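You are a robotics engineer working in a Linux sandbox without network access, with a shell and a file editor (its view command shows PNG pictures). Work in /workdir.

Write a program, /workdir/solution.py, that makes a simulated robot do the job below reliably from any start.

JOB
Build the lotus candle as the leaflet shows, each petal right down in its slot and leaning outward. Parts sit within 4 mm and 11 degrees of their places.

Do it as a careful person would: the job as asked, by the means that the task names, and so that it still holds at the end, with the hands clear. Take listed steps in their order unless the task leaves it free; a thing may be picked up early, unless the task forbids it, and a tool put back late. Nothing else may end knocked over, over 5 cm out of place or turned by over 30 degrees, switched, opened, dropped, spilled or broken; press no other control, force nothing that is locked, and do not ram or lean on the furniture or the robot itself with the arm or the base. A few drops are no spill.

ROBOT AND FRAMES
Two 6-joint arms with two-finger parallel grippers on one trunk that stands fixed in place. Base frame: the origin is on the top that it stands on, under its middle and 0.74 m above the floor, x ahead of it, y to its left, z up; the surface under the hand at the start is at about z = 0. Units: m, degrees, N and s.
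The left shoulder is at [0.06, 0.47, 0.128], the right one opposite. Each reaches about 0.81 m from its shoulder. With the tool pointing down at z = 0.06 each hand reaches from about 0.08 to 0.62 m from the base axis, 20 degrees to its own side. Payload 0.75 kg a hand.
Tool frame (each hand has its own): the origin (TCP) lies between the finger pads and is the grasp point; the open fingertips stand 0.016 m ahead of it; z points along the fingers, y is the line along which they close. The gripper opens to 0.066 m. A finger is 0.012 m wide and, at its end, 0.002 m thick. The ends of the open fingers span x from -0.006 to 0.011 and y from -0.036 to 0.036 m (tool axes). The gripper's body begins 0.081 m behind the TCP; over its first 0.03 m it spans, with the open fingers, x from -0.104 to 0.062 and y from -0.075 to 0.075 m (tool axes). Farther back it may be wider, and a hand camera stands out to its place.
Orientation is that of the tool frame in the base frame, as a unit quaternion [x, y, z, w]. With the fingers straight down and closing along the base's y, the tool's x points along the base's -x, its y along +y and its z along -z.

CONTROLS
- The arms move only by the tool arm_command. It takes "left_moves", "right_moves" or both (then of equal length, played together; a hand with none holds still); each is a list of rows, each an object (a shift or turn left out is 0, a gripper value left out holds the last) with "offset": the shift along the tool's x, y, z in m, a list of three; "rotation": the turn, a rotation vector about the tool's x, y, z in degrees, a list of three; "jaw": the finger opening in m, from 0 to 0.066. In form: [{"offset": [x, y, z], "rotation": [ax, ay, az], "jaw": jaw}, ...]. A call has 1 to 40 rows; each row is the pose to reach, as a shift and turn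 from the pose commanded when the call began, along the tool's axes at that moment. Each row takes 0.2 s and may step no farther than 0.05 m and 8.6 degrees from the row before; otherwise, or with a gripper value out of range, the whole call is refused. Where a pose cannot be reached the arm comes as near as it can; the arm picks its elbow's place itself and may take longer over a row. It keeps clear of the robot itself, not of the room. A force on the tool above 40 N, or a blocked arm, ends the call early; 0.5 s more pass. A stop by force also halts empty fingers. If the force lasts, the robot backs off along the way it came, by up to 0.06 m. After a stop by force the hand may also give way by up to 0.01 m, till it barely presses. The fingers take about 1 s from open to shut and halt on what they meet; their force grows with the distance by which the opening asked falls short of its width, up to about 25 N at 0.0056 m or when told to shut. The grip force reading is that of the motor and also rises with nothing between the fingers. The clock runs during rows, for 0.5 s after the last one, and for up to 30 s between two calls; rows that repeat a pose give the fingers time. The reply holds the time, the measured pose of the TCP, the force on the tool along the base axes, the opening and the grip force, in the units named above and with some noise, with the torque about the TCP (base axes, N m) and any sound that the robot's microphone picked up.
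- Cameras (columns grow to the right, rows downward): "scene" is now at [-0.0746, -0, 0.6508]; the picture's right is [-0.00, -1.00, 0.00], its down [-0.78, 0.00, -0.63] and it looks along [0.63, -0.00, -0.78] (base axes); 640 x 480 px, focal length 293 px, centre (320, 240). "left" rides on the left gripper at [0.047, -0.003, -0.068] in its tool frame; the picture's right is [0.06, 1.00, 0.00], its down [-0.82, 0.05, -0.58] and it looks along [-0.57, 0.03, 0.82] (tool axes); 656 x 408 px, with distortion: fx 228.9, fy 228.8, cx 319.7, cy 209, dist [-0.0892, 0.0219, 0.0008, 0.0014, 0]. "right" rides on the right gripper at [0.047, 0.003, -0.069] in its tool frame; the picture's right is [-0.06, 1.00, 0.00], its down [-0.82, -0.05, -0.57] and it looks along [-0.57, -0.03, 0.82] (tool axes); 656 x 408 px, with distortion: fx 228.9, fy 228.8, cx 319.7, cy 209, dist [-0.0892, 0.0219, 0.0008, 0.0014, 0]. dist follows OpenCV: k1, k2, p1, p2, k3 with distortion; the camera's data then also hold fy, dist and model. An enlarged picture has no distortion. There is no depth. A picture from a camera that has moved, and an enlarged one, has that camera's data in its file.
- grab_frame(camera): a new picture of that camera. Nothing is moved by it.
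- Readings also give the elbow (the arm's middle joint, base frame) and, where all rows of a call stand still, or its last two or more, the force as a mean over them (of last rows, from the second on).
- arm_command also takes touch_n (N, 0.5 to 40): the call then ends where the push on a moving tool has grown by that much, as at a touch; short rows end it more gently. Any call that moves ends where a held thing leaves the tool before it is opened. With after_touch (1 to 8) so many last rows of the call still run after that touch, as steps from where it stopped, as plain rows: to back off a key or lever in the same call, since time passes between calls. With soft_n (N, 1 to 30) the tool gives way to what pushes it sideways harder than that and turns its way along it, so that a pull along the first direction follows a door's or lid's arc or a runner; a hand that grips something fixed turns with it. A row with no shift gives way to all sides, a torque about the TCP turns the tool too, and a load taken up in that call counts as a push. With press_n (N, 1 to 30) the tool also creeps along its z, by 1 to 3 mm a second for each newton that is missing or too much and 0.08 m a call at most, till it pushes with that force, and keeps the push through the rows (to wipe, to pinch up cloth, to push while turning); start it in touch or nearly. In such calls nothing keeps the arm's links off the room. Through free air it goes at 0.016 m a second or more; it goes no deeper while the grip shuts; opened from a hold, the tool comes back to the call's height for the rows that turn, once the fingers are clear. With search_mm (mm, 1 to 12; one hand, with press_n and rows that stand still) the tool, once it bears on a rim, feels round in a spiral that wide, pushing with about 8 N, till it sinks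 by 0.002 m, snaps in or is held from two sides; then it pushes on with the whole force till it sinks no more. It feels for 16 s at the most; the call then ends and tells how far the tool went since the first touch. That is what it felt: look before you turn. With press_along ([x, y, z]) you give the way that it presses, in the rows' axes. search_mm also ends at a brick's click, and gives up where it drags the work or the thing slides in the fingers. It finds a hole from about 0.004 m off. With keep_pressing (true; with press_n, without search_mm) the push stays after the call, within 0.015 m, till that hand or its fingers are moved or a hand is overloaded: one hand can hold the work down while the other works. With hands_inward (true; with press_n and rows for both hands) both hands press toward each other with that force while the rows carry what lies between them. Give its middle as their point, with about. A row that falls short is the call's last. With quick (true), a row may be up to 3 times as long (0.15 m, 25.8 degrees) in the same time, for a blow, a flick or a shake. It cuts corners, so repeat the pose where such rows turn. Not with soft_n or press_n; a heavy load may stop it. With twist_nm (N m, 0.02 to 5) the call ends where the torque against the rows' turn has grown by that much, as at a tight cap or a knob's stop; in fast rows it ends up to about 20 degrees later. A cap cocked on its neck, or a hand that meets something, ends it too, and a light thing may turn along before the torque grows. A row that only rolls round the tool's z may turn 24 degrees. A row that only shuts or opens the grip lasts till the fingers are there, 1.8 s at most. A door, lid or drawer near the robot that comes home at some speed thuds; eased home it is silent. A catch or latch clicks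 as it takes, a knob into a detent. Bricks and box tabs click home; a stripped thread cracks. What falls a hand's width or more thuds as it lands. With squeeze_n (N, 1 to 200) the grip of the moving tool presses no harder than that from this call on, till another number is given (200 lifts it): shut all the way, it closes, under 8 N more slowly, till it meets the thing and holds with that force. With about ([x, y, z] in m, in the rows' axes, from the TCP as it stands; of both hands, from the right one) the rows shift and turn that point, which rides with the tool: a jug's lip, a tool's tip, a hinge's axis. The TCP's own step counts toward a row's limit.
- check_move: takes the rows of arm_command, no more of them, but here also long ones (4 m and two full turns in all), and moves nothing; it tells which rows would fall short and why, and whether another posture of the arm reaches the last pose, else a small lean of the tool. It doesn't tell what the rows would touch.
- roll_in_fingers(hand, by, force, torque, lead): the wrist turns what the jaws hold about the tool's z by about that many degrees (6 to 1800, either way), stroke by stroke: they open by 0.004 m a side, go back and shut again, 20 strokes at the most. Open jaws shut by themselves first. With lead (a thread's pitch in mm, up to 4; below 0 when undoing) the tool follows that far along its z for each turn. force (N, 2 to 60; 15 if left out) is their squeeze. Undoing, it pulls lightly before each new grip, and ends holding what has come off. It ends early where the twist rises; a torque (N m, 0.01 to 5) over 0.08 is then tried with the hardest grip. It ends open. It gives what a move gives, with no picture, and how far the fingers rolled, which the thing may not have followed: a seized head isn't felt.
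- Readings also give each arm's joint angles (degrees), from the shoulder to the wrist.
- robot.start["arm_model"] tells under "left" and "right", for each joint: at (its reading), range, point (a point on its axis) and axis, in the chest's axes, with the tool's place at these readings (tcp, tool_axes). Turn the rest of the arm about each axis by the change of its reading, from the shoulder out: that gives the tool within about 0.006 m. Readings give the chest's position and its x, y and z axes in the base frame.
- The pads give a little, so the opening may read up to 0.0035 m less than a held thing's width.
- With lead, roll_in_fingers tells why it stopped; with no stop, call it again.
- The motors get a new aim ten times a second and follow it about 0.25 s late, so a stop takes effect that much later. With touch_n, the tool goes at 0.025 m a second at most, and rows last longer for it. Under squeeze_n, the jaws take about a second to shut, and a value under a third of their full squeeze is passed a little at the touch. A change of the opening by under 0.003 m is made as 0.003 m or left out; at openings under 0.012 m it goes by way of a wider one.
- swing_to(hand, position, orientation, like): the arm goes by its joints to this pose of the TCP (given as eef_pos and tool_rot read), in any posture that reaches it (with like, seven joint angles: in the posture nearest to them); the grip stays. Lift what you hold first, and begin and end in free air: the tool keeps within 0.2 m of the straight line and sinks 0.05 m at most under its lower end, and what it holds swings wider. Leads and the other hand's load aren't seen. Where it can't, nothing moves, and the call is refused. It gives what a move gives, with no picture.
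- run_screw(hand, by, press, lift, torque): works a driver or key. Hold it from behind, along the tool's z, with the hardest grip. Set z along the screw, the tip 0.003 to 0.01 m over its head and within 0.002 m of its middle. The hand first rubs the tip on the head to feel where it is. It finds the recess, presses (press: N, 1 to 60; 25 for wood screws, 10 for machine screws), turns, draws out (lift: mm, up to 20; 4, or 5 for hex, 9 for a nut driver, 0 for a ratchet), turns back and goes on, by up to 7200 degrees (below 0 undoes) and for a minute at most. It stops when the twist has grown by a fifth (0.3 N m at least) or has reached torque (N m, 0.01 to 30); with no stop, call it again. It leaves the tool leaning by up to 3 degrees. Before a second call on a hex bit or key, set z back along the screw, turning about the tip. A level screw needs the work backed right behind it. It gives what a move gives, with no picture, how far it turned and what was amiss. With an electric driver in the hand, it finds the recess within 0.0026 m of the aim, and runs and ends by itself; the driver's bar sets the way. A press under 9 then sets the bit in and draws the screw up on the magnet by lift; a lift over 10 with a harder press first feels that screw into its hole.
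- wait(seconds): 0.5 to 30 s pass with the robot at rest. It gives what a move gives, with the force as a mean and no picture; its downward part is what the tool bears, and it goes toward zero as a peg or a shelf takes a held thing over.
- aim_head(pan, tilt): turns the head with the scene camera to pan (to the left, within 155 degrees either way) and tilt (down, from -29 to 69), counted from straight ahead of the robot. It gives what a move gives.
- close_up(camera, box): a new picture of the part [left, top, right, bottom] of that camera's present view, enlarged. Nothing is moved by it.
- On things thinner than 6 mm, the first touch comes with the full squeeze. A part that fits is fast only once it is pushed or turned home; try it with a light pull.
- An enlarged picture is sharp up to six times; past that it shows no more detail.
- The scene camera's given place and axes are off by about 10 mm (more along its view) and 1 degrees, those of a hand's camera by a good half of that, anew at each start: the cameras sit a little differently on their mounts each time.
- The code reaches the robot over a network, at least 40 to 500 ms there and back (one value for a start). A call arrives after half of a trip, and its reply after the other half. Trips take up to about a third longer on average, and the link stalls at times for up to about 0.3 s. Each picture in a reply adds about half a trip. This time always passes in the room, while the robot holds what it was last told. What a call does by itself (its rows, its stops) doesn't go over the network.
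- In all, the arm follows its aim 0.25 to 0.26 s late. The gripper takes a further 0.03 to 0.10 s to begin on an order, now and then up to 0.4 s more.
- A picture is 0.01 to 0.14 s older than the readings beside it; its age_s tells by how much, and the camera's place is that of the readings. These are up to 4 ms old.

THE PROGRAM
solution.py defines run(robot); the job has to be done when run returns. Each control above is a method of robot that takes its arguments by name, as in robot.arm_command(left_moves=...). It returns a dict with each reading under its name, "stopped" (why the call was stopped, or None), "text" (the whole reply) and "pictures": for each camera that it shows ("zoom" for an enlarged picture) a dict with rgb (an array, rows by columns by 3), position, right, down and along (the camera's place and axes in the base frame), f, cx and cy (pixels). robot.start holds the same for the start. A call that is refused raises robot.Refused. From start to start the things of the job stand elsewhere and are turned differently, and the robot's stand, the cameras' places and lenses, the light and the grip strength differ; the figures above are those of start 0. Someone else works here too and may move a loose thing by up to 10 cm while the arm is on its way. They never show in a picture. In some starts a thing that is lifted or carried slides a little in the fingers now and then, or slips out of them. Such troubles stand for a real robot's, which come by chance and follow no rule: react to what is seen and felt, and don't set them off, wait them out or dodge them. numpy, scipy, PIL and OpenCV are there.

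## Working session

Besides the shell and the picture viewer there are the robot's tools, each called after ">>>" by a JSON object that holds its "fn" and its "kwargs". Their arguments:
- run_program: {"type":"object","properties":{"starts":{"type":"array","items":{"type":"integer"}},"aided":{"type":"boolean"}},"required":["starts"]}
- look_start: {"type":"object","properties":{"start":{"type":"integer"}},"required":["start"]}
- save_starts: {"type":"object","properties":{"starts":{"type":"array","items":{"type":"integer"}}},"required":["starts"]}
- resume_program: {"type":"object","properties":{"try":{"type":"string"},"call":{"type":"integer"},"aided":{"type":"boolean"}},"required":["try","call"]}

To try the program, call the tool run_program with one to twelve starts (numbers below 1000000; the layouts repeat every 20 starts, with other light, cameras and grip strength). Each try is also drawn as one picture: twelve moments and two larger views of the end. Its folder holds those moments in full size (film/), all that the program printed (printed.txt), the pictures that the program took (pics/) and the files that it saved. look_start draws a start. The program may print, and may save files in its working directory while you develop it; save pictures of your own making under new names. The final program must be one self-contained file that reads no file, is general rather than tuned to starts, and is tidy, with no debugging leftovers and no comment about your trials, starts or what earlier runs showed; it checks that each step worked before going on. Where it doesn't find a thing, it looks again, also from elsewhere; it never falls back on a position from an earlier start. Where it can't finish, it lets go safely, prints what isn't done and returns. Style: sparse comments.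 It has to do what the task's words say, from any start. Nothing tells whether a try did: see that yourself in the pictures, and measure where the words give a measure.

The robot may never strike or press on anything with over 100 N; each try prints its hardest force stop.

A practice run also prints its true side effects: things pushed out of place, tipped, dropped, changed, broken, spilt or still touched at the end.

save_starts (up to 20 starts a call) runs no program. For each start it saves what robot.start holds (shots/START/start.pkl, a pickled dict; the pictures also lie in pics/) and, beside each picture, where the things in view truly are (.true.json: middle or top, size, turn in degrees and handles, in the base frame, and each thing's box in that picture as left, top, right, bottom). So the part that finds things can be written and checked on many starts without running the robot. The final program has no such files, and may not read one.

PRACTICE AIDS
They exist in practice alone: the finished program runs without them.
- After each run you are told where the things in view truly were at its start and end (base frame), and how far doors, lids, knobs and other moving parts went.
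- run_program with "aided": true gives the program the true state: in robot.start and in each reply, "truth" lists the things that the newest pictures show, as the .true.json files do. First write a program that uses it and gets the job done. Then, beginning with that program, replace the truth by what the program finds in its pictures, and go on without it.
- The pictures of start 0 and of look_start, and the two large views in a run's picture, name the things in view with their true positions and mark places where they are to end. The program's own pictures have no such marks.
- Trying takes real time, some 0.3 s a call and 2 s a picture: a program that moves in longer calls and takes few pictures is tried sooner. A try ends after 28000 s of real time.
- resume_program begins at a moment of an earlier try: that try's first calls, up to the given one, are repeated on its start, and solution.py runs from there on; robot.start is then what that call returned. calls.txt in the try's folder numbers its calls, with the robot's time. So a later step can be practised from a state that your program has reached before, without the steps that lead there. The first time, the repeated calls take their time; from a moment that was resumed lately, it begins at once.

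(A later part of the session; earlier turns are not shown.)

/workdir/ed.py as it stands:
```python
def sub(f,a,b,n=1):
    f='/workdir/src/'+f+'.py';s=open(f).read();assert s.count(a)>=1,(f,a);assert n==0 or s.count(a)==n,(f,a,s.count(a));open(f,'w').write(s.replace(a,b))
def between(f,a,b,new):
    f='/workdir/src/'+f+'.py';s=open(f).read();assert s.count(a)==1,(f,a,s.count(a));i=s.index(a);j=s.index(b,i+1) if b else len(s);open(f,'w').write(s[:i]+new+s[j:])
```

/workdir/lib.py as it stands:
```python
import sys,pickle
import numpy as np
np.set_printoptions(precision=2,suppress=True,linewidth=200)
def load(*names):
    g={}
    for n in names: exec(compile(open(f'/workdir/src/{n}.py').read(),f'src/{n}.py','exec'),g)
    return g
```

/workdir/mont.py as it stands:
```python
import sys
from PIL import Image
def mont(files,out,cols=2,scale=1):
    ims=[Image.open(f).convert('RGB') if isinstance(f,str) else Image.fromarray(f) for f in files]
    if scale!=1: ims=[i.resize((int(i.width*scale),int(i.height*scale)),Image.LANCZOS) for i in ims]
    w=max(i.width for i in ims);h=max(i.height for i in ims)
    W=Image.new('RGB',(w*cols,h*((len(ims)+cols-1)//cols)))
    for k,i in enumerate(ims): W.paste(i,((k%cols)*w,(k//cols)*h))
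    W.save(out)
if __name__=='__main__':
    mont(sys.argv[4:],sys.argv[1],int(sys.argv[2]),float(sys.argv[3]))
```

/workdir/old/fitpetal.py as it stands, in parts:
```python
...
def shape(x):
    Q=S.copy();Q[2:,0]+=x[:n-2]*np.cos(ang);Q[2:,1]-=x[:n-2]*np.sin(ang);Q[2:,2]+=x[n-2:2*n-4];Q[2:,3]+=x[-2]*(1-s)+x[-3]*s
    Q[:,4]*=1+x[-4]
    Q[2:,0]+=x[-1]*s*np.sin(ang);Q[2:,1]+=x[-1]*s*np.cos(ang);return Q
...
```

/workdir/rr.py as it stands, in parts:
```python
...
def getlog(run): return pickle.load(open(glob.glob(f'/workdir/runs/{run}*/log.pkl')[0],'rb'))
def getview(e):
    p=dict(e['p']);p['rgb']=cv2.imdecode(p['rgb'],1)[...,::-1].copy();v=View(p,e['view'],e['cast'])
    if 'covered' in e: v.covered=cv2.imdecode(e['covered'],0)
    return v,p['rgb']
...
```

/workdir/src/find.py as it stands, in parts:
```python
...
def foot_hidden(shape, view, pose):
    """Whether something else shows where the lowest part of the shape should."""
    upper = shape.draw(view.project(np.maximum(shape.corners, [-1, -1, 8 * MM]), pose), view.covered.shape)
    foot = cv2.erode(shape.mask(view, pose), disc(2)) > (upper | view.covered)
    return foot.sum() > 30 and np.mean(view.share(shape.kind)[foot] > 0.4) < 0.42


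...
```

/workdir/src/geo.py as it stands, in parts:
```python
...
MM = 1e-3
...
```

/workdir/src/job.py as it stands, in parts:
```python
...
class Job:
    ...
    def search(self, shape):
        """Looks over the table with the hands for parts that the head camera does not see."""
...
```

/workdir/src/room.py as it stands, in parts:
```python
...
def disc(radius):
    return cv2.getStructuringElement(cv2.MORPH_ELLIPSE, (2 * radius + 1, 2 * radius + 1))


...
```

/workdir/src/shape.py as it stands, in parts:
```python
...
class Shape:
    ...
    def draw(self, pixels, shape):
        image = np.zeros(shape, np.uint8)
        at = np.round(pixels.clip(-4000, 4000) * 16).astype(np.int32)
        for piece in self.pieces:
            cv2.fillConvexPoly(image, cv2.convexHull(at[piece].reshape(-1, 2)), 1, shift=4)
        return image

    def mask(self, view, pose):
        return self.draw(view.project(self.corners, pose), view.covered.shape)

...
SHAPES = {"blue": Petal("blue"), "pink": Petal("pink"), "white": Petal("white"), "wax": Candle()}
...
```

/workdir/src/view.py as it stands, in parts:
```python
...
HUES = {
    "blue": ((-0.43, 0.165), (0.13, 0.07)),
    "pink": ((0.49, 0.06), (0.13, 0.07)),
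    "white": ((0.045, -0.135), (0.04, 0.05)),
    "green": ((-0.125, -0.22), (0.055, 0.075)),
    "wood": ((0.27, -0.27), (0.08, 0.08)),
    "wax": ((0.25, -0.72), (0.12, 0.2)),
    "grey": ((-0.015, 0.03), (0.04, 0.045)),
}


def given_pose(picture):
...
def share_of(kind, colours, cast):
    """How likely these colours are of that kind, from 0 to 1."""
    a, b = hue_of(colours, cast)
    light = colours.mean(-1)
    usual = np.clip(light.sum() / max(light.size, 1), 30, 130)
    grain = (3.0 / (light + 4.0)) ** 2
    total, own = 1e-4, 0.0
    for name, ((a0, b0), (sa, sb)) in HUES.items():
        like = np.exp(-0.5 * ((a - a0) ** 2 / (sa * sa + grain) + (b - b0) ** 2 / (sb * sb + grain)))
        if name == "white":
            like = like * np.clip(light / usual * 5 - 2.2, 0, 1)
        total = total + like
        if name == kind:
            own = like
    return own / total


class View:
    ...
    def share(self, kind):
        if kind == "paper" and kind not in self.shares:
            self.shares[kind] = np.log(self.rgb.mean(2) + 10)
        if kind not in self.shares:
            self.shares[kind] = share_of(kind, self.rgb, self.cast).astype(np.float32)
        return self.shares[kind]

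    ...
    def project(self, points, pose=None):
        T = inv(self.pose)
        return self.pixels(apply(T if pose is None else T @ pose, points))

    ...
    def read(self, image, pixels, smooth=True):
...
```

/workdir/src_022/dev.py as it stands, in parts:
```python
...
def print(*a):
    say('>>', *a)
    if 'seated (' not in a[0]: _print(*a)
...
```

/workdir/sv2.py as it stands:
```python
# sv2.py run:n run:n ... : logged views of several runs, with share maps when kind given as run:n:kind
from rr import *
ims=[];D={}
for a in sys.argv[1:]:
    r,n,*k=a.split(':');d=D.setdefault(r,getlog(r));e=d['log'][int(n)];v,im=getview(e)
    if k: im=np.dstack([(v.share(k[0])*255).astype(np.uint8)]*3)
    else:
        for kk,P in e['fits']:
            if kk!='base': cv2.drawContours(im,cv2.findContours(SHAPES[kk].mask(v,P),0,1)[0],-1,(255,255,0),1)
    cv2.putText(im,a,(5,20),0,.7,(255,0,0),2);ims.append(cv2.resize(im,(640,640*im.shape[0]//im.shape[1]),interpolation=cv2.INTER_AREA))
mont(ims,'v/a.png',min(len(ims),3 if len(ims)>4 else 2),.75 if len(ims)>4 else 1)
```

View /workdir/v/a.png

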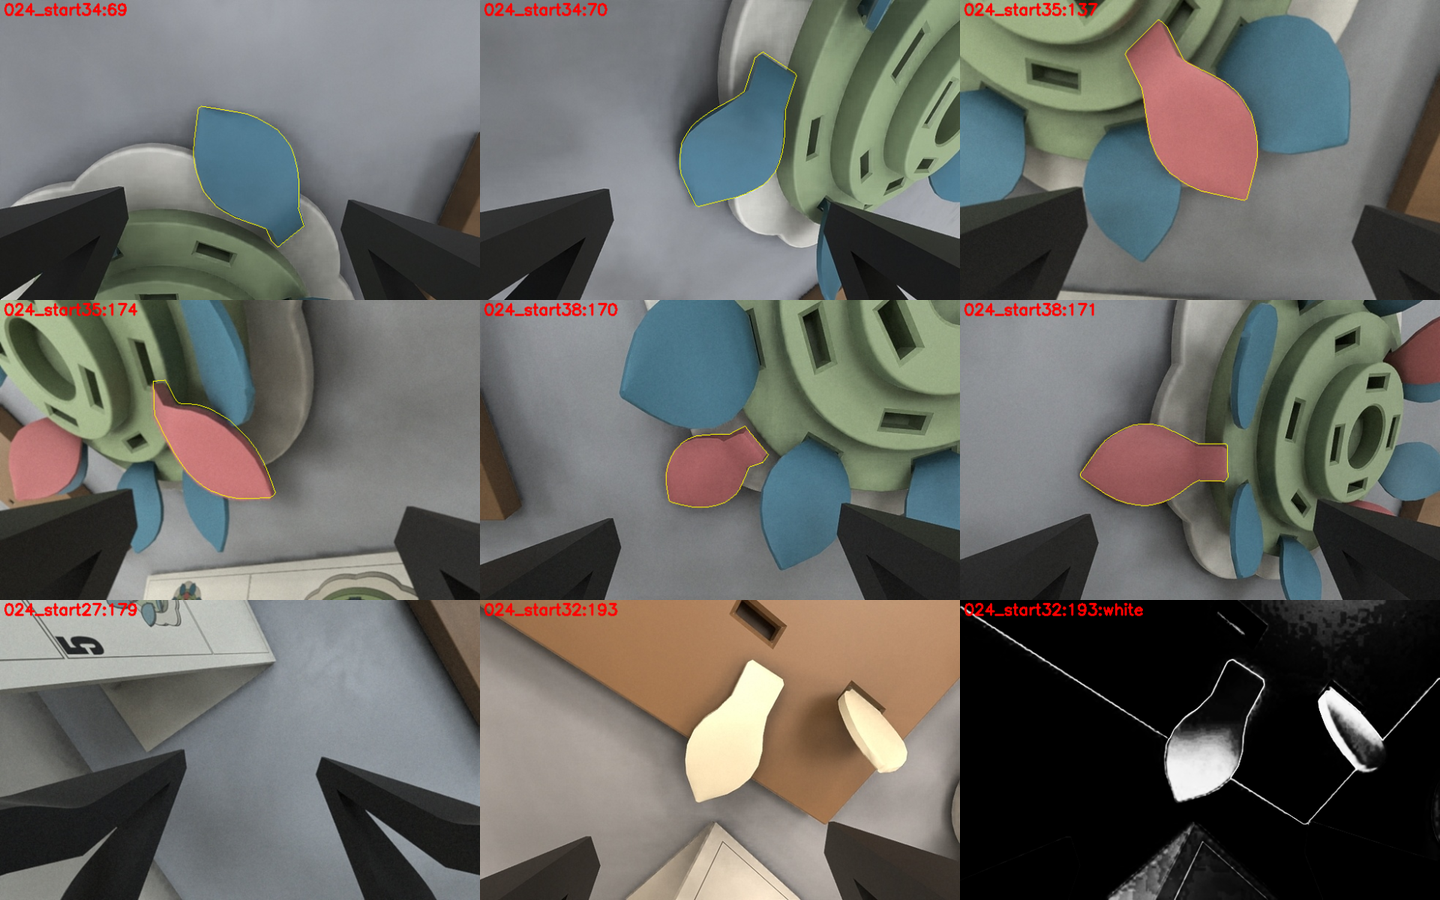

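```bash
cd /workdir && python sv2.py 024_start27:177 024_start27:178 024_start27:181 024_start27:203 024_start27:204 024_start27:214 024_start27:254 024_start27:272 024_start27:283; ls old | head -50; grep -n "pivot" -B3 -A25 old/e6.py | head -70
```

```text
an1.py
an2.py
an3.py
an4.py
an5.py
ba_base.py
ba_views.pkl
carve.py
e1.py
e2.py
e3.py
e4.py
e4run.py
e5.py
e6.py
e6h.py
e7.py
e8.py
exp2.py
exp_common.py
fitpetal.py
fitpetal2.py
petal.py
sections_tmp.py
t1.py
t2.py
t3.py
55-            line(arm,moved(U@G,[0,0,.09]),.8);line(arm,moved(U@G,[0,0,.01]));jaw(arm,0.,squeeze_n=squeeze)
56-            G=held(link,arm,m,G,'before')
57-            line(arm,moved(U@G,[0,0,-.002]),.1);C=moved(U,[0,0,-.002])@shift(*w)
58:            print('pivot',squeeze,by,link.reading[h+'_grasp_force'],report(arm,moved(U@G,[0,0,-.002])))
59-            q=arm.q;path=[]
60-            for a in np.linspace(0,by,8)[1:]: q=arm.kin.inverse(C@ry(a*DEG)@inv(C)@moved(U@G,[0,0,-.002]),q);path.append(q)
61-            arm.follow(path,pace=.4,learn=False);line(arm,moved(arm.pose,[0,0,.02]),.2)
62-            G=held(link,arm,m,shift(*w)@ry(by*DEG)@shift(*-w)@G,'after',True)
63-        jaw(arm,0.,squeeze_n=200)
64-        # lay down and pick again
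65-        for pitch,tiltby in((tent,0),(tent,30)):
66-            U=lying(m,*spot,-20*-arm.kin.sign,pitch);T=U@G
67-            low=min(apply(T,finger_corners(.04,1))[:,2].min(),apply(T,[[-.104,0,-.096]])[0,2]);up=max(.002-low,.001);print('lay',low,tilt(T@DOWN)/DEG)
68-            line(arm,moved(T,[0,0,.05]));line(arm,moved(T,[0,0,up]),.2);jaw(arm,W);line(arm,moved(arm.pose,[0,0,.04]))
69-            G=grip(m,tiltby-pitch,0);G=inv(U)@moved(U@G,[0,0,.0005-apply(U@G,finger_corners(.04,1))[:,2].min()])
70-            line(arm,moved(U@G,[0,0,.035]));m.lowest=-1;U=seen(link,arm,m,U,'lies',Prior(U,[8,8,.3],[1,1,10]),(8,6,4,3,2,1,.6,.4))
71-            c=apply(U,w);T=U@G;T=moved(T,c-apply(T,[.002,0,.016-c[2]/math.cos(tiltby*DEG)]));T=moved(T,[0,0,.0005-apply(T,finger_corners(.04,1))[:,2].min()])
72-            line(arm,T,.2);print('at',report(arm,T),apply(inv(arm.pose),c)*1e3);look(link,arm,c,.04,'low')
73-            G=inv(U)@arm.pose;jaw(arm,0.);line(arm,moved(arm.pose,[0,0,.04]),.2);G=held(link,arm,m,G,'picked',True)
74-        jaw(arm,W)
75-      except Exception as e: print('failed',repr(e))
76-      line(arm,moved(arm.pose,[0,0,.1]));via(arm,tool([0.25,-.42*arm.kin.sign,0.22]))
```

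View /workdir/v/a.png

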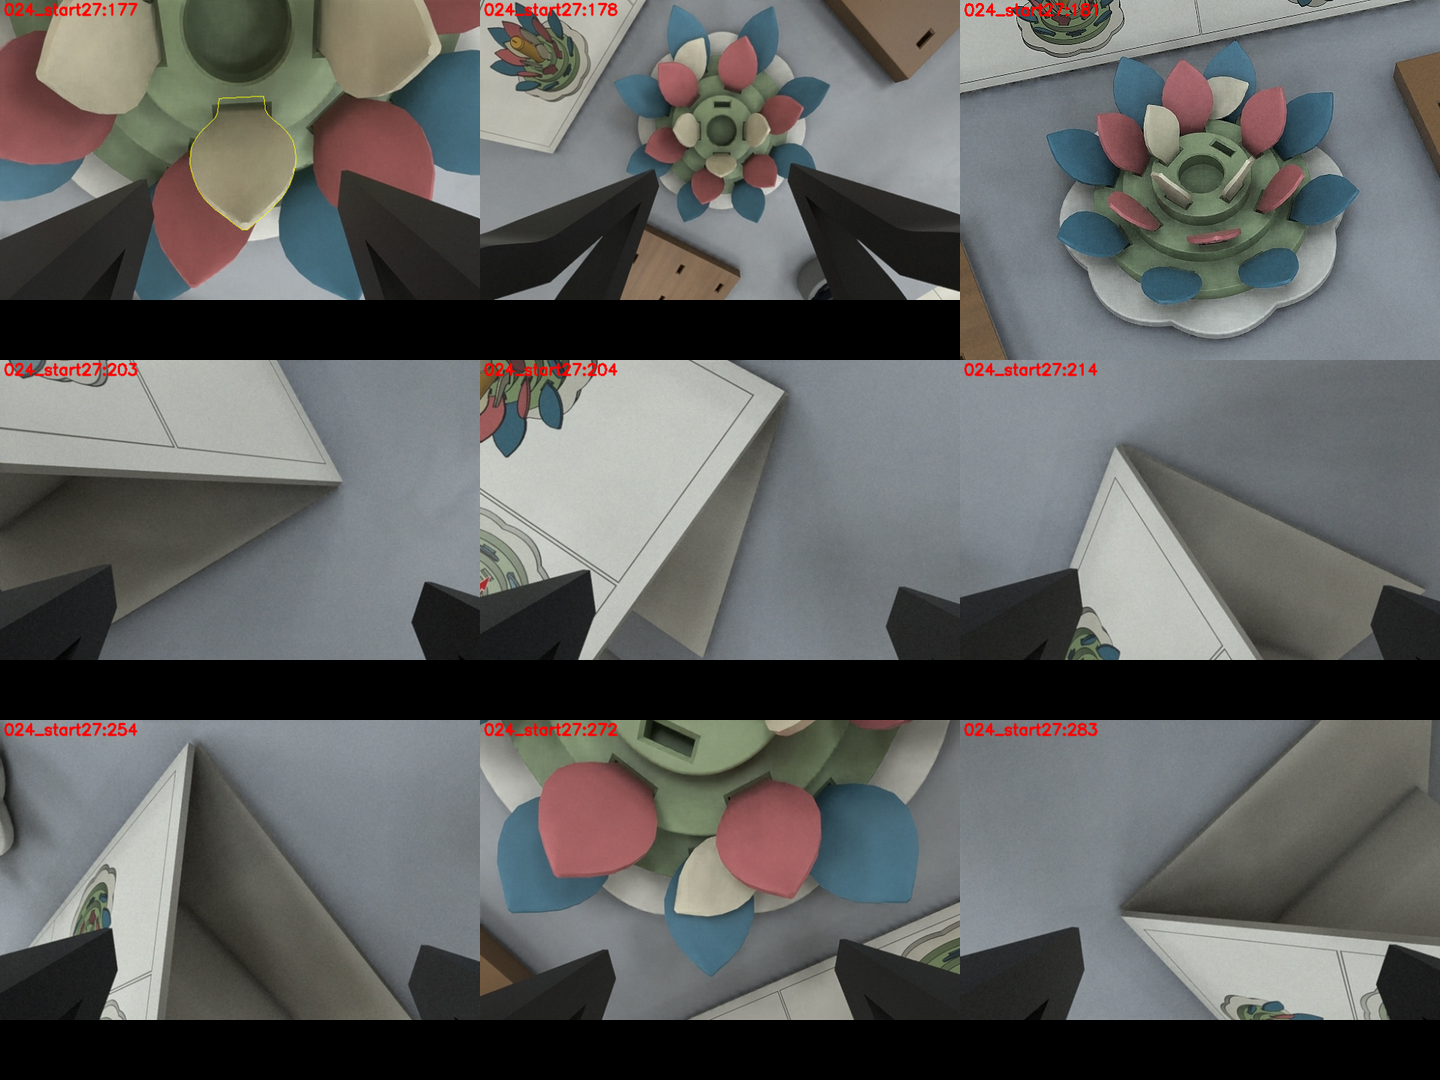

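```bash
cd /workdir && grep -n "Trouble\|sits False" runs/024_start35/dev.txt | cut -c1-120; sed -n 26,75p runs/024_start35/dev.txt | cut -c1-150
```

```text
46: 186.7 #90 >> Trouble: the blue petal sticks in its rack
103: 313.6 #162   sits False [-0.5 -0.4 3.3|-1.2 4.3 -0.5]
110: 328.1 #173   sits False [-0.2 -0.4 6.3|-1.5 8.0 -1.0]
115: 337.0 #179   sits False [-0.1 -0.2 3.3|-1.0 1.1 0.1]
120: 345.1 #185   sits False [-0.6 -0.6 9.9|-2.0 11.4 -2.2]
122: 349.1 #187 >> Trouble: the blue petal does not go into its slot
134: 372.2 #206   sits False [-1.0 -0.8 8.4|-2.7 10.8 -0.9]
155: 419.1 #232 >> Trouble: dropped
198: 528.6 #288   sits False [-0.7 -0.5 9.4|0.1 9.3 -0.2]
262: 706.8 #375 >> Trouble: dropped
315: 837.7 #444   sits False [6.9 1.8 4.0|1.7 -2.4 -0.3]
323: 854.5 #454   sits False [-2.0 -1.0 11.7|-0.8 10.4 0.8]
330: 868.0 #463   sits False [0.4 0.4 1.6|0.6 0.2 0.9]
338: 880.8 #471   sits False [-0.0 -0.4 2.6|-0.1 2.9 -0.3]
339: 885.3 #473 >> Trouble: the pink petal does not go into its slot
 127.9 #63 plan 3s left R [210.7 140.8 8.1|0.9 3.4 -0.0]->('blue', 2) p-10 k0.0 c0.3 open13
 137.4 #65   v26 part 1.00 n60 [-0.4 -0.6 0.9|-0.1 -0.3 -0.6]
 142.2 #67   jaw 0.0 -> 39.8
 144.9 #69   v27 part 0.86 n70 [-0.6 0.2 -0.6|0.8 -1.8 1.0]
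 144.9 #69 seat ('blue', 2)
 150.5 #71   v28 part 0.99 n68 [0.3 0.1 0.1|-0.7 0.7 -0.7]
 150.5 #72   v29 base 0.69 n113 [-0.0 -0.5 0.2|0.0 0.0 0.1]
 154.2 #74   v30 part 0.78 n78 [0.2 -0.1 -0.0|0.9 0.6 1.1]
 154.2 #74   v30 base 0.80 n115 [-0.2 -0.7 0.2|0.1 -0.1 0.2]
 160.2 #78   v31 part 0.95 n58 [-0.1 0.0 0.1|-0.5 0.1 -0.6]
 160.2 #78   sits True [0.2 -0.3 -0.2|-0.6 0.3 -0.7]
 162.3 #79   jaw 54.0 -> 53.8
 164.5 #81   v32 part 1.00 n71 [1.3 -0.4 -0.8|-0.5 2.4 -1.1]
 164.5 #81   sits True [0.1 -0.6 -0.2|-1.1 2.8 -1.7]
 164.5 #81 >> The blue petal is seated (1 of 19).
 164.5 #81 plan 3s left R [280.5 211.2 8.0|0.7 3.4 -0.1]->('blue', 4) p-10 k0.3 c0.3 open13
 173.5 #83   v33 part 1.00 n71 [-0.6 -0.3 1.2|0.4 -0.4 -0.2]
 177.9 #85   jaw 0.0 -> 40.3
 180.7 #87   v34 part 0.77 n75 [-0.9 1.0 -0.0|-1.7 -1.6 0.1]
 184.5 #89   jaw 54.0 -> 54.3
 186.7 #90 >> Trouble: the blue petal sticks in its rack
 186.7 #90 recover 
 194.6 #99   v36 base 0.77 n426 [0.3 0.0 -0.4|-0.0 -0.1 0.1]
 194.6 #100 survey 1s v37 2 blR(370,159) blR(300,212) blR(230,211) blR(300,141) blL(306,447) blR(176,278) blL(487,284) piR(236,-347) piR(306,-348) piR
 194.6 #100 plan 3s left R [280.4 141.1 8.1|1.1 3.5 0.0]->('blue', 4) p-10 k0.3 c0.3 open13
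 205.0 #102   v38 part 1.00 n59 [-0.5 -0.3 1.0|0.1 -0.5 -1.0]
 209.4 #104   jaw 0.0 -> 40.3
 212.1 #106   v39 part 0.88 n66 [-0.9 0.3 -0.5|0.7 -3.5 0.7]
 212.1 #106 seat ('blue', 4)
 219.3 #108   v40 part 1.00 n75 [0.5 0.1 0.0|-1.2 2.0 -0.5]
 219.3 #109   v41 base 0.75 n129 [0.4 -0.2 -0.1|0.0 0.0 0.1]
 222.8 #111   v42 part 0.81 n75 [0.0 0.0 0.0|-0.5 0.3 -0.3]
 222.8 #111   v42 base 0.84 n123 [0.6 -0.2 0.1|0.2 -0.2 0.0]
 224.6 #112   glide miss [ 1.1  0.1 -3. ]
 226.2 #113   glide miss [-0.1  0.8 -4.9]
 227.5 #114   glide miss [ 1.  -0.1 -3.6]
 231.2 #117   v43 part 0.97 n59 [0.0 -0.0 0.0|0.2 0.6 0.3]
 231.2 #117   sits True [0.3 -0.3 0.1|0.5 0.6 0.3]
 233.7 #118   jaw 54.0 -> 54.3
 235.8 #120   v44 part 0.91 n70 [1.1 0.2 -1.0|-1.1 2.7 -0.7]
 235.8 #120   sits True [-0.1 -0.6 -0.1|-0.6 3.2 -0.4]
 235.8 #120 >> The blue petal is seated (2 of 19).
 235.8 #120 plan 3s left L [293.2 410.9 1.5|70.3 52.5 0.2]->('blue', 6) p-30 k0.0 c0.5 open13
 249.4 #123   v45 part 0.98 n87 [-0.3 0.1 0.3|-0.0 -0.2 -0.2]
 255.0 #126   jaw 0.0 -> 39.8
 256.9 #128   v46 part 0.89 n83 [0.0 -0.2 -0.4|-0.1 0.0 -0.2]
 256.9 #128 seat ('blue', 6)
 263.9 #130   v47 part 0.93 n85 [-0.0 -0.0 0.0|0.1 -0.1 0.1]
 263.9 #131   v48 base 0.20 n5 [1.5 0.4 0.0|0.0 0.0 -0.0]
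 263.9 #132   v49 base 0.76 n479 [0.4 -0.1 -0.5|-0.2 0.1 0.0]
```

```bash
cd /workdir && sed -n 92,146p runs/024_start35/dev.txt | cut -c1-150;  sed -n 306,345p runs/024_start35/dev.txt | cut -c1-150; python sv2.py 024_start35:27 024_start35:34 024_start35:34:blue 024_start35:39
```

```text
 286.9 #149 plan 3s left R [350.3 158.8 8.1|0.7 3.5 -0.0]->('blue', 0) p-20 k0.3 c0.6 open13
 295.0 #151   v55 part 1.00 n71 [-0.6 -0.3 1.0|0.3 -0.1 -0.3]
 299.9 #153   jaw 0.0 -> 40.3
 302.8 #155   v56 part 0.98 n84 [-0.5 0.6 -0.7|0.6 -1.7 -0.0]
 302.8 #155 seat ('blue', 0)
 306.8 #157   v57 part 0.95 n85 [0.4 0.0 0.0|-0.0 1.4 0.2]
 306.8 #158   v58 base 0.54 n61 [-0.0 -0.5 -0.0|0.0 0.0 0.1]
 310.5 #160   v59 part 0.93 n85 [-0.0 0.0 0.0|-0.3 -0.1 -0.2]
 310.5 #160   v59 base 0.88 n85 [-0.0 -0.2 0.0|0.1 0.0 0.1]
 313.6 #161   glide miss [1.9 0.8 3.4]
 313.6 #162   v60 part 0.94 n65 [0.0 -0.0 -0.1|-0.7 4.8 -0.8]
 313.6 #162   sits False [-0.5 -0.4 3.3|-1.2 4.3 -0.5]
 315.9 #164   v61 part 0.98 n85 [-0.0 0.0 0.1|0.0 -1.2 0.0]
 315.9 #164   v61 base 0.84 n75 [0.2 -0.3 0.2|0.1 -0.0 0.1]
 322.5 #169   v62 part 0.95 n85 [0.0 -0.0 -0.1|0.1 -0.3 0.1]
 322.5 #169   v62 base 0.81 n73 [-0.2 -0.3 0.0|0.0 -0.0 0.1]
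 328.1 #172   glide miss [4.1 1.2 5. ]
 328.1 #173   v63 part 0.95 n65 [0.1 -0.0 -0.0|-1.2 8.3 -1.1]
 328.1 #173   sits False [-0.2 -0.4 6.3|-1.5 8.0 -1.0]
 330.4 #175   v64 part 0.94 n84 [0.0 0.0 -0.1|0.5 -1.9 0.3]
 330.4 #175   v64 base 0.77 n53 [-0.1 0.2 0.1|0.1 -0.0 0.0]
 337.0 #178   glide miss [ 0.7 -0.3  4.2]
 337.0 #179   v65 part 0.91 n65 [-0.0 -0.0 0.3|-0.4 1.0 -0.1]
 337.0 #179   sits False [-0.1 -0.2 3.3|-1.0 1.1 0.1]
 339.3 #181   v66 part 0.92 n85 [0.0 0.0 -0.1|0.3 -0.3 0.2]
 339.3 #181   v66 base 0.84 n49 [-0.2 0.0 -0.0|0.1 0.0 0.0]
 345.1 #184   glide miss [5.3 2.1 7.5]
 345.1 #185   v67 part 0.94 n64 [0.2 -0.0 -0.4|-1.5 11.9 -2.3]
 345.1 #185   sits False [-0.6 -0.6 9.9|-2.0 11.4 -2.2]
 349.1 #187   glide miss [ 0.7 -0.4  2.7]
 349.1 #187 >> Trouble: the blue petal does not go into its slot
 349.1 #187 recover 
 352.2 #189 seat ('blue', 0)
 354.2 #191   v68 part 0.93 n88 [0.2 0.0 0.1|0.1 0.5 0.4]
 354.2 #192   v69 base 0.00 n0 [2.2 -5.3 0.0|0.0 0.0 0.0]
 354.2 #193   v70 base 0.77 n530 [0.2 -0.0 -0.4|-0.1 0.1 -0.0]
 358.1 #195   v71 part 0.91 n88 [0.0 -0.0 -0.0|-0.0 -0.1 -0.1]
 358.1 #195   v71 base 0.88 n34 [-0.1 -0.1 -0.2|0.0 0.0 -0.0]
 363.9 #200   v72 part 0.85 n88 [-0.1 -0.0 0.0|-0.1 0.1 -0.1]
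 363.9 #200   v72 base 0.75 n36 [-0.2 -0.1 0.0|-0.0 0.0 -0.0]
 372.2 #205   glide miss [5.2 1.7 5.8]
 372.2 #206   v73 part 0.94 n66 [-0.2 0.1 0.0|-2.2 11.3 -1.4]
 372.2 #206   sits False [-1.0 -0.8 8.4|-2.7 10.8 -0.9]
 374.3 #208   v74 part 0.90 n88 [0.4 0.0 -0.1|0.5 -1.2 -0.2]
 374.3 #208   v74 base 0.92 n24 [-0.3 -0.2 0.1|0.0 0.0 -0.0]
 377.4 #209   glide miss [ 0.3 -0.4 -2.1]
 381.1 #212   v75 part 0.79 n66 [-0.2 -0.0 0.2|-0.3 1.0 0.2]
 381.1 #212   sits True [-0.7 -0.5 0.8|-0.5 1.1 -0.0]
 382.8 #213   jaw 54.0 -> 53.8
 384.9 #215   v76 part 0.88 n69 [1.7 0.1 -1.6|-0.1 1.5 0.1]
 384.9 #215   sits True [0.0 -0.5 -0.3|-0.5 2.6 0.1]
 384.9 #215 >> The blue petal is seated (4 of 19).
 391.7 #222   v78 base 0.81 n582 [0.1 -0.0 -0.1|-0.0 0.1 -0.0]
 391.7 #223 survey 1s v79 2 blR(300,212) blR(230,211) blR(176,278) blL(487,284) piR(236,-347) piR(306,-348) piR(307,-277) piR(305,-418) piL(186,-292) 
 391.7 #223 plan 3s left R [210.1 211.2 7.9|0.7 3.3 -0.3]->('blue', 3) p-10 k0.0 c0.0 open13
 824.0 #435   v155 part 0.79 n78 [0.2 -0.3 -0.0|0.4 -1.2 -0.4]
 824.0 #435 seat ('pink', 1)
 828.2 #437   v156 part 0.79 n61 [0.0 0.0 0.0|0.2 0.5 -0.2]
 828.2 #438   v157 base 0.72 n488 [-0.8 0.5 0.1|-0.1 0.0 0.1]
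 831.7 #440   v158 part 0.74 n54 [-0.1 -0.0 0.1|0.4 -0.7 1.1]
 831.7 #440   v158 base 0.82 n123 [-0.4 0.3 -0.1|-0.1 -0.2 -0.0]
 833.9 #441   glide miss [0.2 0.3 2.9]
 837.7 #443   glide miss [2.1 3.  7.6]
 837.7 #444   v159 part 0.63 n35 [1.6 0.4 -1.9|1.6 -1.1 -0.1]
 837.7 #444   sits False [6.9 1.8 4.0|1.7 -2.4 -0.3]
 840.0 #446   v160 part 0.48 n52 [0.5 -0.1 0.1|-1.4 3.9 -2.4]
 840.0 #446   v160 part 0.82 n56 [-0.6 -0.3 2.3|-5.6 24.0 -3.9]
 840.0 #446   v160 base 0.82 n90 [-0.2 0.2 -0.1|-0.0 -0.2 -0.1]
 849.5 #451   v161 part 0.80 n56 [0.6 0.1 -0.4|-0.9 -2.5 -1.7]
 849.5 #451   v161 base 0.85 n78 [-0.4 0.1 0.1|-0.1 -0.1 -0.1]
 854.5 #453   glide miss [ 3.1  3.7 10.1]
 854.5 #454   v162 part 0.80 n46 [-0.3 -0.0 0.6|-1.1 12.0 0.8]
 854.5 #454   sits False [-2.0 -1.0 11.7|-0.8 10.4 0.8]
 856.7 #456   v163 part 0.80 n60 [0.1 0.1 0.2|-0.3 1.3 -0.7]
 856.7 #456   v163 base 0.80 n82 [-0.2 0.3 0.2|-0.1 -0.1 -0.1]
 863.1 #460   v164 part 0.72 n65 [0.4 0.0 -0.1|-0.3 -0.1 -0.5]
 863.1 #460   v164 base 0.77 n56 [-0.3 0.0 0.0|-0.1 -0.0 -0.0]
 868.0 #462   glide miss [1.  0.3 2.9]
 868.0 #463   v165 part 0.75 n48 [-0.3 -0.1 0.1|0.5 0.5 0.9]
 868.0 #463   sits False [0.4 0.4 1.6|0.6 0.2 0.9]
 870.5 #465   v166 part 0.77 n65 [1.5 0.3 -0.1|-1.5 -1.6 -3.2]
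 870.5 #465   v166 base 0.78 n59 [-0.2 0.1 0.0|-0.1 -0.0 -0.1]
 873.6 #467   v167 part 0.73 n62 [-1.5 -0.4 0.1|1.2 1.4 2.9]
 873.6 #467   v167 base 0.82 n61 [-0.2 -0.1 0.2|-0.2 -0.1 -0.1]
 877.0 #468   glide miss [-1.2 -0.9 -1.4]
 880.8 #470   glide miss [0.8 1.8 3.3]
 880.8 #471   v168 part 0.76 n50 [-0.0 -0.0 0.1|-0.4 3.5 -0.5]
 880.8 #471   sits False [-0.0 -0.4 2.6|-0.1 2.9 -0.3]
 885.3 #473 >> Trouble: the pink petal does not go into its slot
 885.3 #473 recover 
 888.4 #475 lay [112.0 18.8 2.0|60.0 53.8 0.0]
 892.6 #477   v169 part 0.84 n83 [-0.1 0.0 0.1|-0.5 0.4 -0.4]
 895.3 #478   glide miss [-0.3 -0.9 -2.4]
 896.7 #479   jaw 50.0 -> 49.9
 898.8 #480   glide miss [0.8 0.5 2.4]
```

View /workdir/v/a.png

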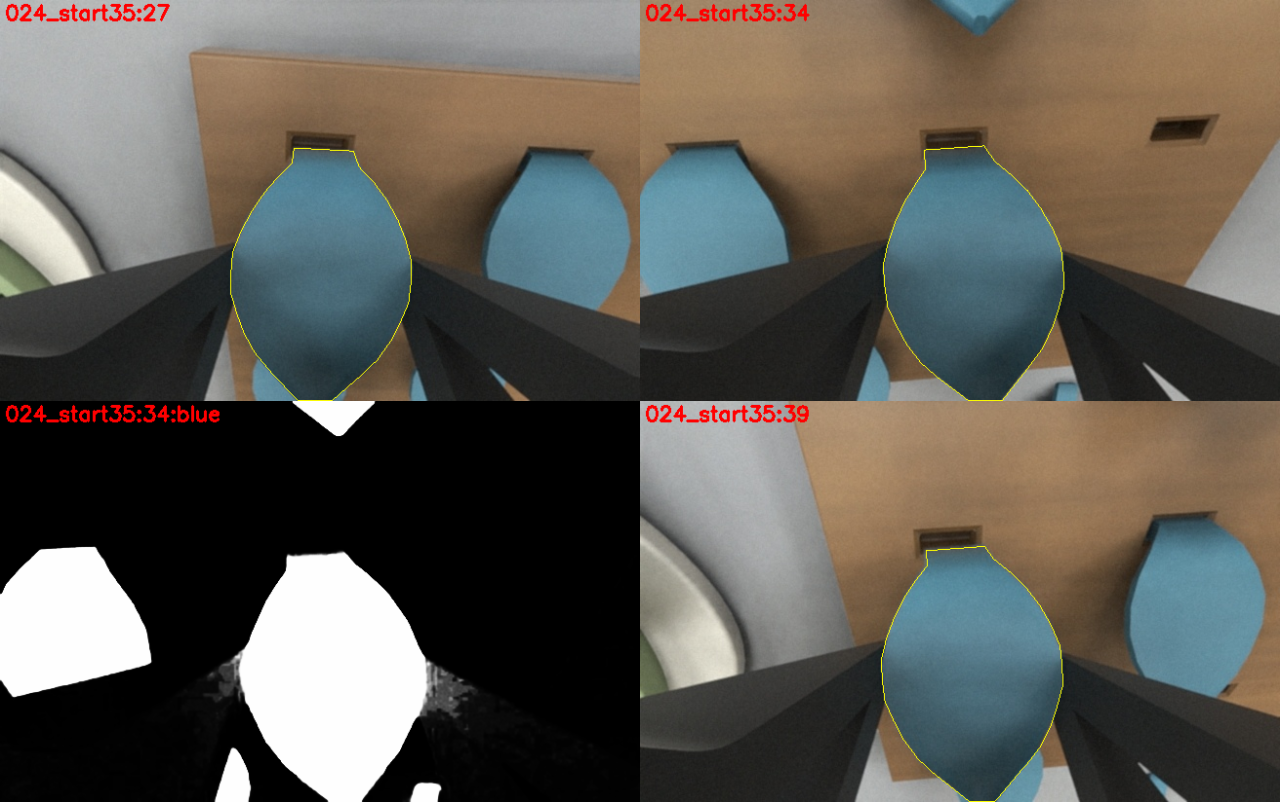

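```bash
cd /workdir && cat t25.py; cat st.py; for r in 022 023 024; do python st.py $r | tail -14; done
```

```text
from rr import *
import re
def foot(shape,v,P):
    upper=shape.draw(v.project(np.maximum(shape.corners,[-1,-1,8*MM]),P),v.covered.shape)
    m=(cv2.erode(shape.mask(v,P),disc(2))>0)&(upper==0)&(v.covered==0)
    return (round(float(np.mean(v.share(shape.kind)[m]>.4)),2) if m.sum() else -1),int(m.sum())
free=[];sunk=[];lift=[]
for f in sorted(glob.glob('/workdir/runs/02[23]*/log.pkl')):
    d=pickle.load(open(f,'rb'));L=open(f.replace('log.pkl','dev.txt')).read().split('\n')
    for i,l in enumerate(L):
        if re.search(r'plan \d+s \w+ R',l):
            st=0;z=0
            for k in L[i+1:i+14]:
                m=re.search(r'v(\d+) part ([\d.]+)',k)
                if 'jaw 0.0' in k: st=1
                g=re.search(r'glide miss \[(.*)\]',k)
                if g and st==1: z=float(g.group(1).split()[2])
                if (' seat' in k or ' lay' in k) and st==1: st=2;lift.append(z)
                if m and st in(0,2):
                    e=d['log'][int(m.group(1))];kind,P=e['fits'][0];(free if st else sunk).append((*foot(SHAPES[kind],getview(e)[0],P),f[14:25],m.group(1),kind))
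                    if st: break
print(len(free),sorted(free)[:10]);print(len(sunk),sorted(sunk)[::-1][:10],np.histogram([s[0] for s in sunk],5)[0]);print(np.sort(lift)[:20])

print(np.percentile([x[1] for x in free],[0,1,5,25,50]));print(sorted([x for x in free if x[1]>15])[:10])
# st.py RUN... : insertion statistics from dev.txt
import sys,glob,re,numpy as np
rows=[]
for run in sys.argv[1:]:
  for f in sorted(glob.glob(f'/workdir/runs/{run}*/dev.txt')):
    L=open(f).read().split('\n');slot=None;first=[];rel=False;fails=[];after=[]
    for l in L:
        m=re.search(r"seat \('(\w+)', (\d)\)",l)
        if m: slot=m.group(1)[0:2]+m.group(2);n=0;rel=False
        if 'jaw' in l and slot: rel=True
        if 'plan' in l or 'examine' in l: slot=None
        m=re.search(r'sits (\w+) \[(.*)\]',l)
        if m and slot:
            v=[float(x) for x in re.split('[ |]',m.group(2))]
            if not rel:
                n+=1
                if n==1: first.append(m.group(1)=='True')
                if m.group(1)!='True': fails.append((slot,v[:3],v[4]))
            else:
                after.append(v)
                if m.group(1)!='True': fails.append((slot+' after',v[:3],v[4]))
    a=np.array(after)
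    print(f.split('/')[3],'first',sum(first),len(first),'after sd',a.std(0).round(2),'max',np.abs(a[:,:3]).max(0))
    for x in fails: print('    ',x)
022_start13 first 19 19 after sd [0.44 0.28 0.43 0.35 0.58 0.34] max [1.8 0.5 1.5]
022_start14 first 18 19 after sd [0.27 0.46 0.26 0.3  0.84 0.41] max [0.8 1.1 0.6]
     ('bl6', [0.2, -0.2, 2.3], 0.8)
022_start15 first 18 19 after sd [0.67 0.45 0.15 0.44 0.8  0.45] max [2.8 0.9 0.3]
     ('bl7', [0.8, -0.1, 1.8], 0.5)
022_start17 first 19 19 after sd [0.27 0.45 0.3  0.29 0.7  0.28] max [0.7 1.2 0.7]
022_start2 first 19 19 after sd [0.48 0.48 0.31 0.25 0.95 0.47] max [1.2 1.1 0.7]
022_start4 first 7 7 after sd [0.08 0.42 0.15 0.35 0.4  0.4 ] max [0.4 0.7 0.3]
022_start6 first 19 19 after sd [ 0.34  0.31  0.22  0.3   0.85 20.23] max [0.9 0.6 0.5]
022_start7 first 19 19 after sd [0.52 0.31 0.43 0.35 0.93 0.42] max [1.5 0.6 1.4]
022_start8 first 19 19 after sd [0.29 0.28 0.35 0.25 0.83 0.27] max [0.6 0.6 0.8]
022_start9 first 17 19 after sd [0.36 0.41 0.26 0.5  0.84 0.41] max [0.8 1.1 0.5]
     ('bl1', [0.1, 0.3, 10.2], 0.6)
     ('bl3', [-0.8, 0.9, 10.0], 3.4)
023_start25 first 17 19 after sd [0.37 0.42 0.36 0.26 0.8  0.26] max [0.6 1.  0.9]
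     ('bl5', [-1.1, 0.1, 3.0], 3.2)
     ('bl5', [-0.3, 0.4, 4.8], 4.2)
     ('pi5', [-0.4, 0.5, 10.7], 0.6)
023_start29 first 19 19 after sd [0.37 0.4  0.55 0.32 0.98 0.35] max [1.  0.7 2.3]
023_start30 first 19 19 after sd [0.4  0.37 0.41 0.3  0.83 0.41] max [0.8 1.1 1.4]
023_start33 first 17 19 after sd [0.29 0.49 0.19 0.3  0.92 0.31] max [0.6 1.6 0.3]
     ('bl0', [0.2, -0.7, 1.7], 3.8)
     ('bl1', [-0.5, -0.6, 9.9], 10.7)
023_start36 first 15 16 after sd [0.41 0.34 0.21 0.28 0.53 0.47] max [0.8 0.7 0.6]
     ('bl5', [-0.6, -0.5, 2.9], 0.5)
     ('bl5', [0.3, -0.3, 6.0], 0.7)
023_start37 first 19 19 after sd [0.32 0.46 0.26 0.28 0.92 0.32] max [0.7 0.9 0.5]
023_start39 first 19 19 after sd [0.54 0.44 0.32 0.38 0.95 0.45] max [1.6 0.9 0.6]
024_start34 first 7 7 after sd [0.24 0.52 0.26 0.42 0.22 0.44] max [0.7 1.2 0.7]
024_start35 first 11 15 after sd [0.4  0.44 0.24 0.43 0.72 0.59] max [0.7 0.7 0.7]
     ('bl0', [-0.5, -0.4, 3.3], 4.3)
     ('bl0', [-0.2, -0.4, 6.3], 8.0)
     ('bl0', [-0.1, -0.2, 3.3], 1.1)
     ('bl0', [-0.6, -0.6, 9.9], 11.4)
     ('bl0', [-1.0, -0.8, 8.4], 10.8)
     ('bl1', [-0.7, -0.5, 9.4], 9.3)
     ('pi1', [6.9, 1.8, 4.0], -2.4)
     ('pi1', [-2.0, -1.0, 11.7], 10.4)
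     ('pi1', [0.4, 0.4, 1.6], 0.2)
     ('pi1', [-0.0, -0.4, 2.6], 2.9)
024_start38 first 12 13 after sd [0.3  0.31 0.26 0.17 0.45 0.15] max [0.7 0.6 0.6]
     ('bl3', [-0.3, 0.6, 9.8], 1.7)
```

```bash
cd /workdir && cat > t25.py <<'E'
from rr import *
import re
def foot(shape,v,P):
    upper=shape.draw(v.project(np.maximum(shape.corners,[-1,-1,8*MM]),P),v.covered.shape)
    m=(cv2.erode(shape.mask(v,P),disc(2))>0)&(upper==0)&(v.covered==0)
    if not m.sum(): return 1,0,0
    return round(float(np.mean(v.share(shape.kind)[m]>.4)),2),round(float(np.mean(v.share('wood')[m]>.5)),2),int(m.sum())
free=[];sunk=[]
for f in sorted(glob.glob('/workdir/runs/02[34]*/log.pkl')):
    d=pickle.load(open(f,'rb'));L=open(f.replace('log.pkl','dev.txt')).read().split('\n')
    for i,l in enumerate(L):
        if re.search(r'plan \d+s \w+ R',l):
            st=0
            for k in L[i+1:i+14]:
                m=re.search(r'v(\d+) part ([\d.]+)',k)
                if 'jaw 0.0' in k: st=1
                if m:
                    e=d['log'][int(m.group(1))];kind,P=e['fits'][0];(free if st else sunk).append((*foot(SHAPES[kind],getview(e)[0],P),f[14:25],m.group(1),kind))
                    if st: break
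free=[x for x in free if x[2]>30];sunk=[x for x in sunk if x[2]>30]
print(len(free));[print(x) for x in sorted(free)[:8]];print();[print(x) for x in sorted(free,key=lambda x:-x[1])[:8]]
print(len(sunk),np.histogram([s[0] for s in sunk],10,(0,1))[0],np.histogram([s[1] for s in sunk],10,(0,1))[0])
E
python t25.py; cat ed.py
```

```text
282
(0.42, 0.0, 414, '024_start35', '34', 'blue')
(0.49, 0.0, 477, '024_start34', '27', 'blue')
(0.51, 0.0, 244, '024_start31', '36', 'blue')
(0.53, 0.0, 536, '024_start27', '32', 'blue')
(0.56, 0.0, 486, '024_start32', '58', 'blue')
(0.6, 0.0, 567, '024_start26', '70', 'blue')
(0.63, 0.45, 301, '023_start21', '93', 'pink')
(0.67, 0.41, 275, '023_start23', '116', 'pink')

(0.63, 0.45, 301, '023_start21', '93', 'pink')
(0.68, 0.44, 267, '023_start20', '100', 'pink')
(0.67, 0.41, 275, '023_start23', '116', 'pink')
(0.68, 0.38, 270, '023_start36', '120', 'pink')
(0.75, 0.32, 440, '023_start37', '122', 'pink')
(0.77, 0.29, 293, '023_start22', '131', 'pink')
(0.79, 0.26, 478, '023_start22', '111', 'pink')
(0.83, 0.26, 577, '023_start30', '104', 'pink')
279 [263   5   1   0   2   3   0   0   1   4] [  8   1   3   0   1   4   3   2   7 250]
def sub(f,a,b,n=1):
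    f='/workdir/src/'+f+'.py';s=open(f).read();assert s.count(a)>=1,(f,a);assert n==0 or s.count(a)==n,(f,a,s.count(a));open(f,'w').write(s.replace(a,b))
def between(f,a,b,new):
    f='/workdir/src/'+f+'.py';s=open(f).read();assert s.count(a)==1,(f,a,s.count(a));i=s.index(a);j=s.index(b,i+1) if b else len(s);open(f,'w').write(s[:i]+new+s[j:])
```

```bash
cd /workdir && cp -r src src_024
python - <<'E'
from ed import *
sub('find','''    """Whether something else shows where the lowest part of the shape should."""''','''    """Whether the rack's wood shows where the lowest part of the shape should."""''')
sub('find','''np.mean(view.share(shape.kind)[foot] > 0.4) < 0.42''','''view.share("wood")[foot].sum() > 1.5 * view.share(shape.kind)[foot].sum()''')
between('view','''    for name, ((a0, b0), (sa, sb)) in HUES.items():''','''        total = total + like''','''    for name, ((a0, b0), (sa, sb)) in HUES.items():
        da, db, bright = a - a0, b - b0, 1.0
        if name == "white":
            red, green = (colours[..., i] > np.maximum(colours[..., 2] + 8, CLIPPED) for i in (0, 1))
            da, db = da * ~(red & (green | (da < 0))), db * ~(green & (db > 0))
            bright = np.clip(light / usual * 5 - 2.2, 0, 1)
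        like = bright * np.exp(-0.5 * (da ** 2 / (sa * sa + grain) + db ** 2 / (sb * sb + grain)))
''')
sub('view','''    "grey": ((-0.015, 0.03), (0.04, 0.045)),
}
''','''    "grey": ((-0.015, 0.03), (0.04, 0.045)),
}
CLIPPED = 246
''')
E
python - <<'E'
from rr import *
d=getlog('024_start32');v,im=getview(d['log'][193]);print(v.cast)
for y in range(130,400,25): print([tuple(int(c) for c in v.rgb[y,x]) for x in (300,330,360)])
E
python sv2.py 024_start32:193:white 024_start32:194 024_start32:194:white 024_start32:212 024_start32:212:white 024_start32:192:white
```

```text
[ 0.08 -0.1 ]
[(162, 118, 81), (136, 102, 74), (254, 254, 220)]
[(134, 99, 69), (254, 252, 214), (253, 254, 214)]
[(254, 248, 204), (254, 247, 203), (253, 246, 202)]
[(252, 237, 194), (254, 237, 194), (254, 239, 196)]
[(252, 229, 187), (254, 233, 190), (254, 232, 191)]
[(246, 224, 182), (249, 226, 185), (111, 102, 94)]
[(132, 122, 118), (123, 116, 110), (123, 116, 110)]
[(125, 118, 112), (106, 102, 99), (141, 134, 128)]
[(124, 112, 97), (193, 178, 159), (133, 128, 123)]
[(219, 203, 180), (210, 194, 171), (207, 191, 171)]
[(216, 199, 175), (225, 207, 183), (236, 218, 194)]
```

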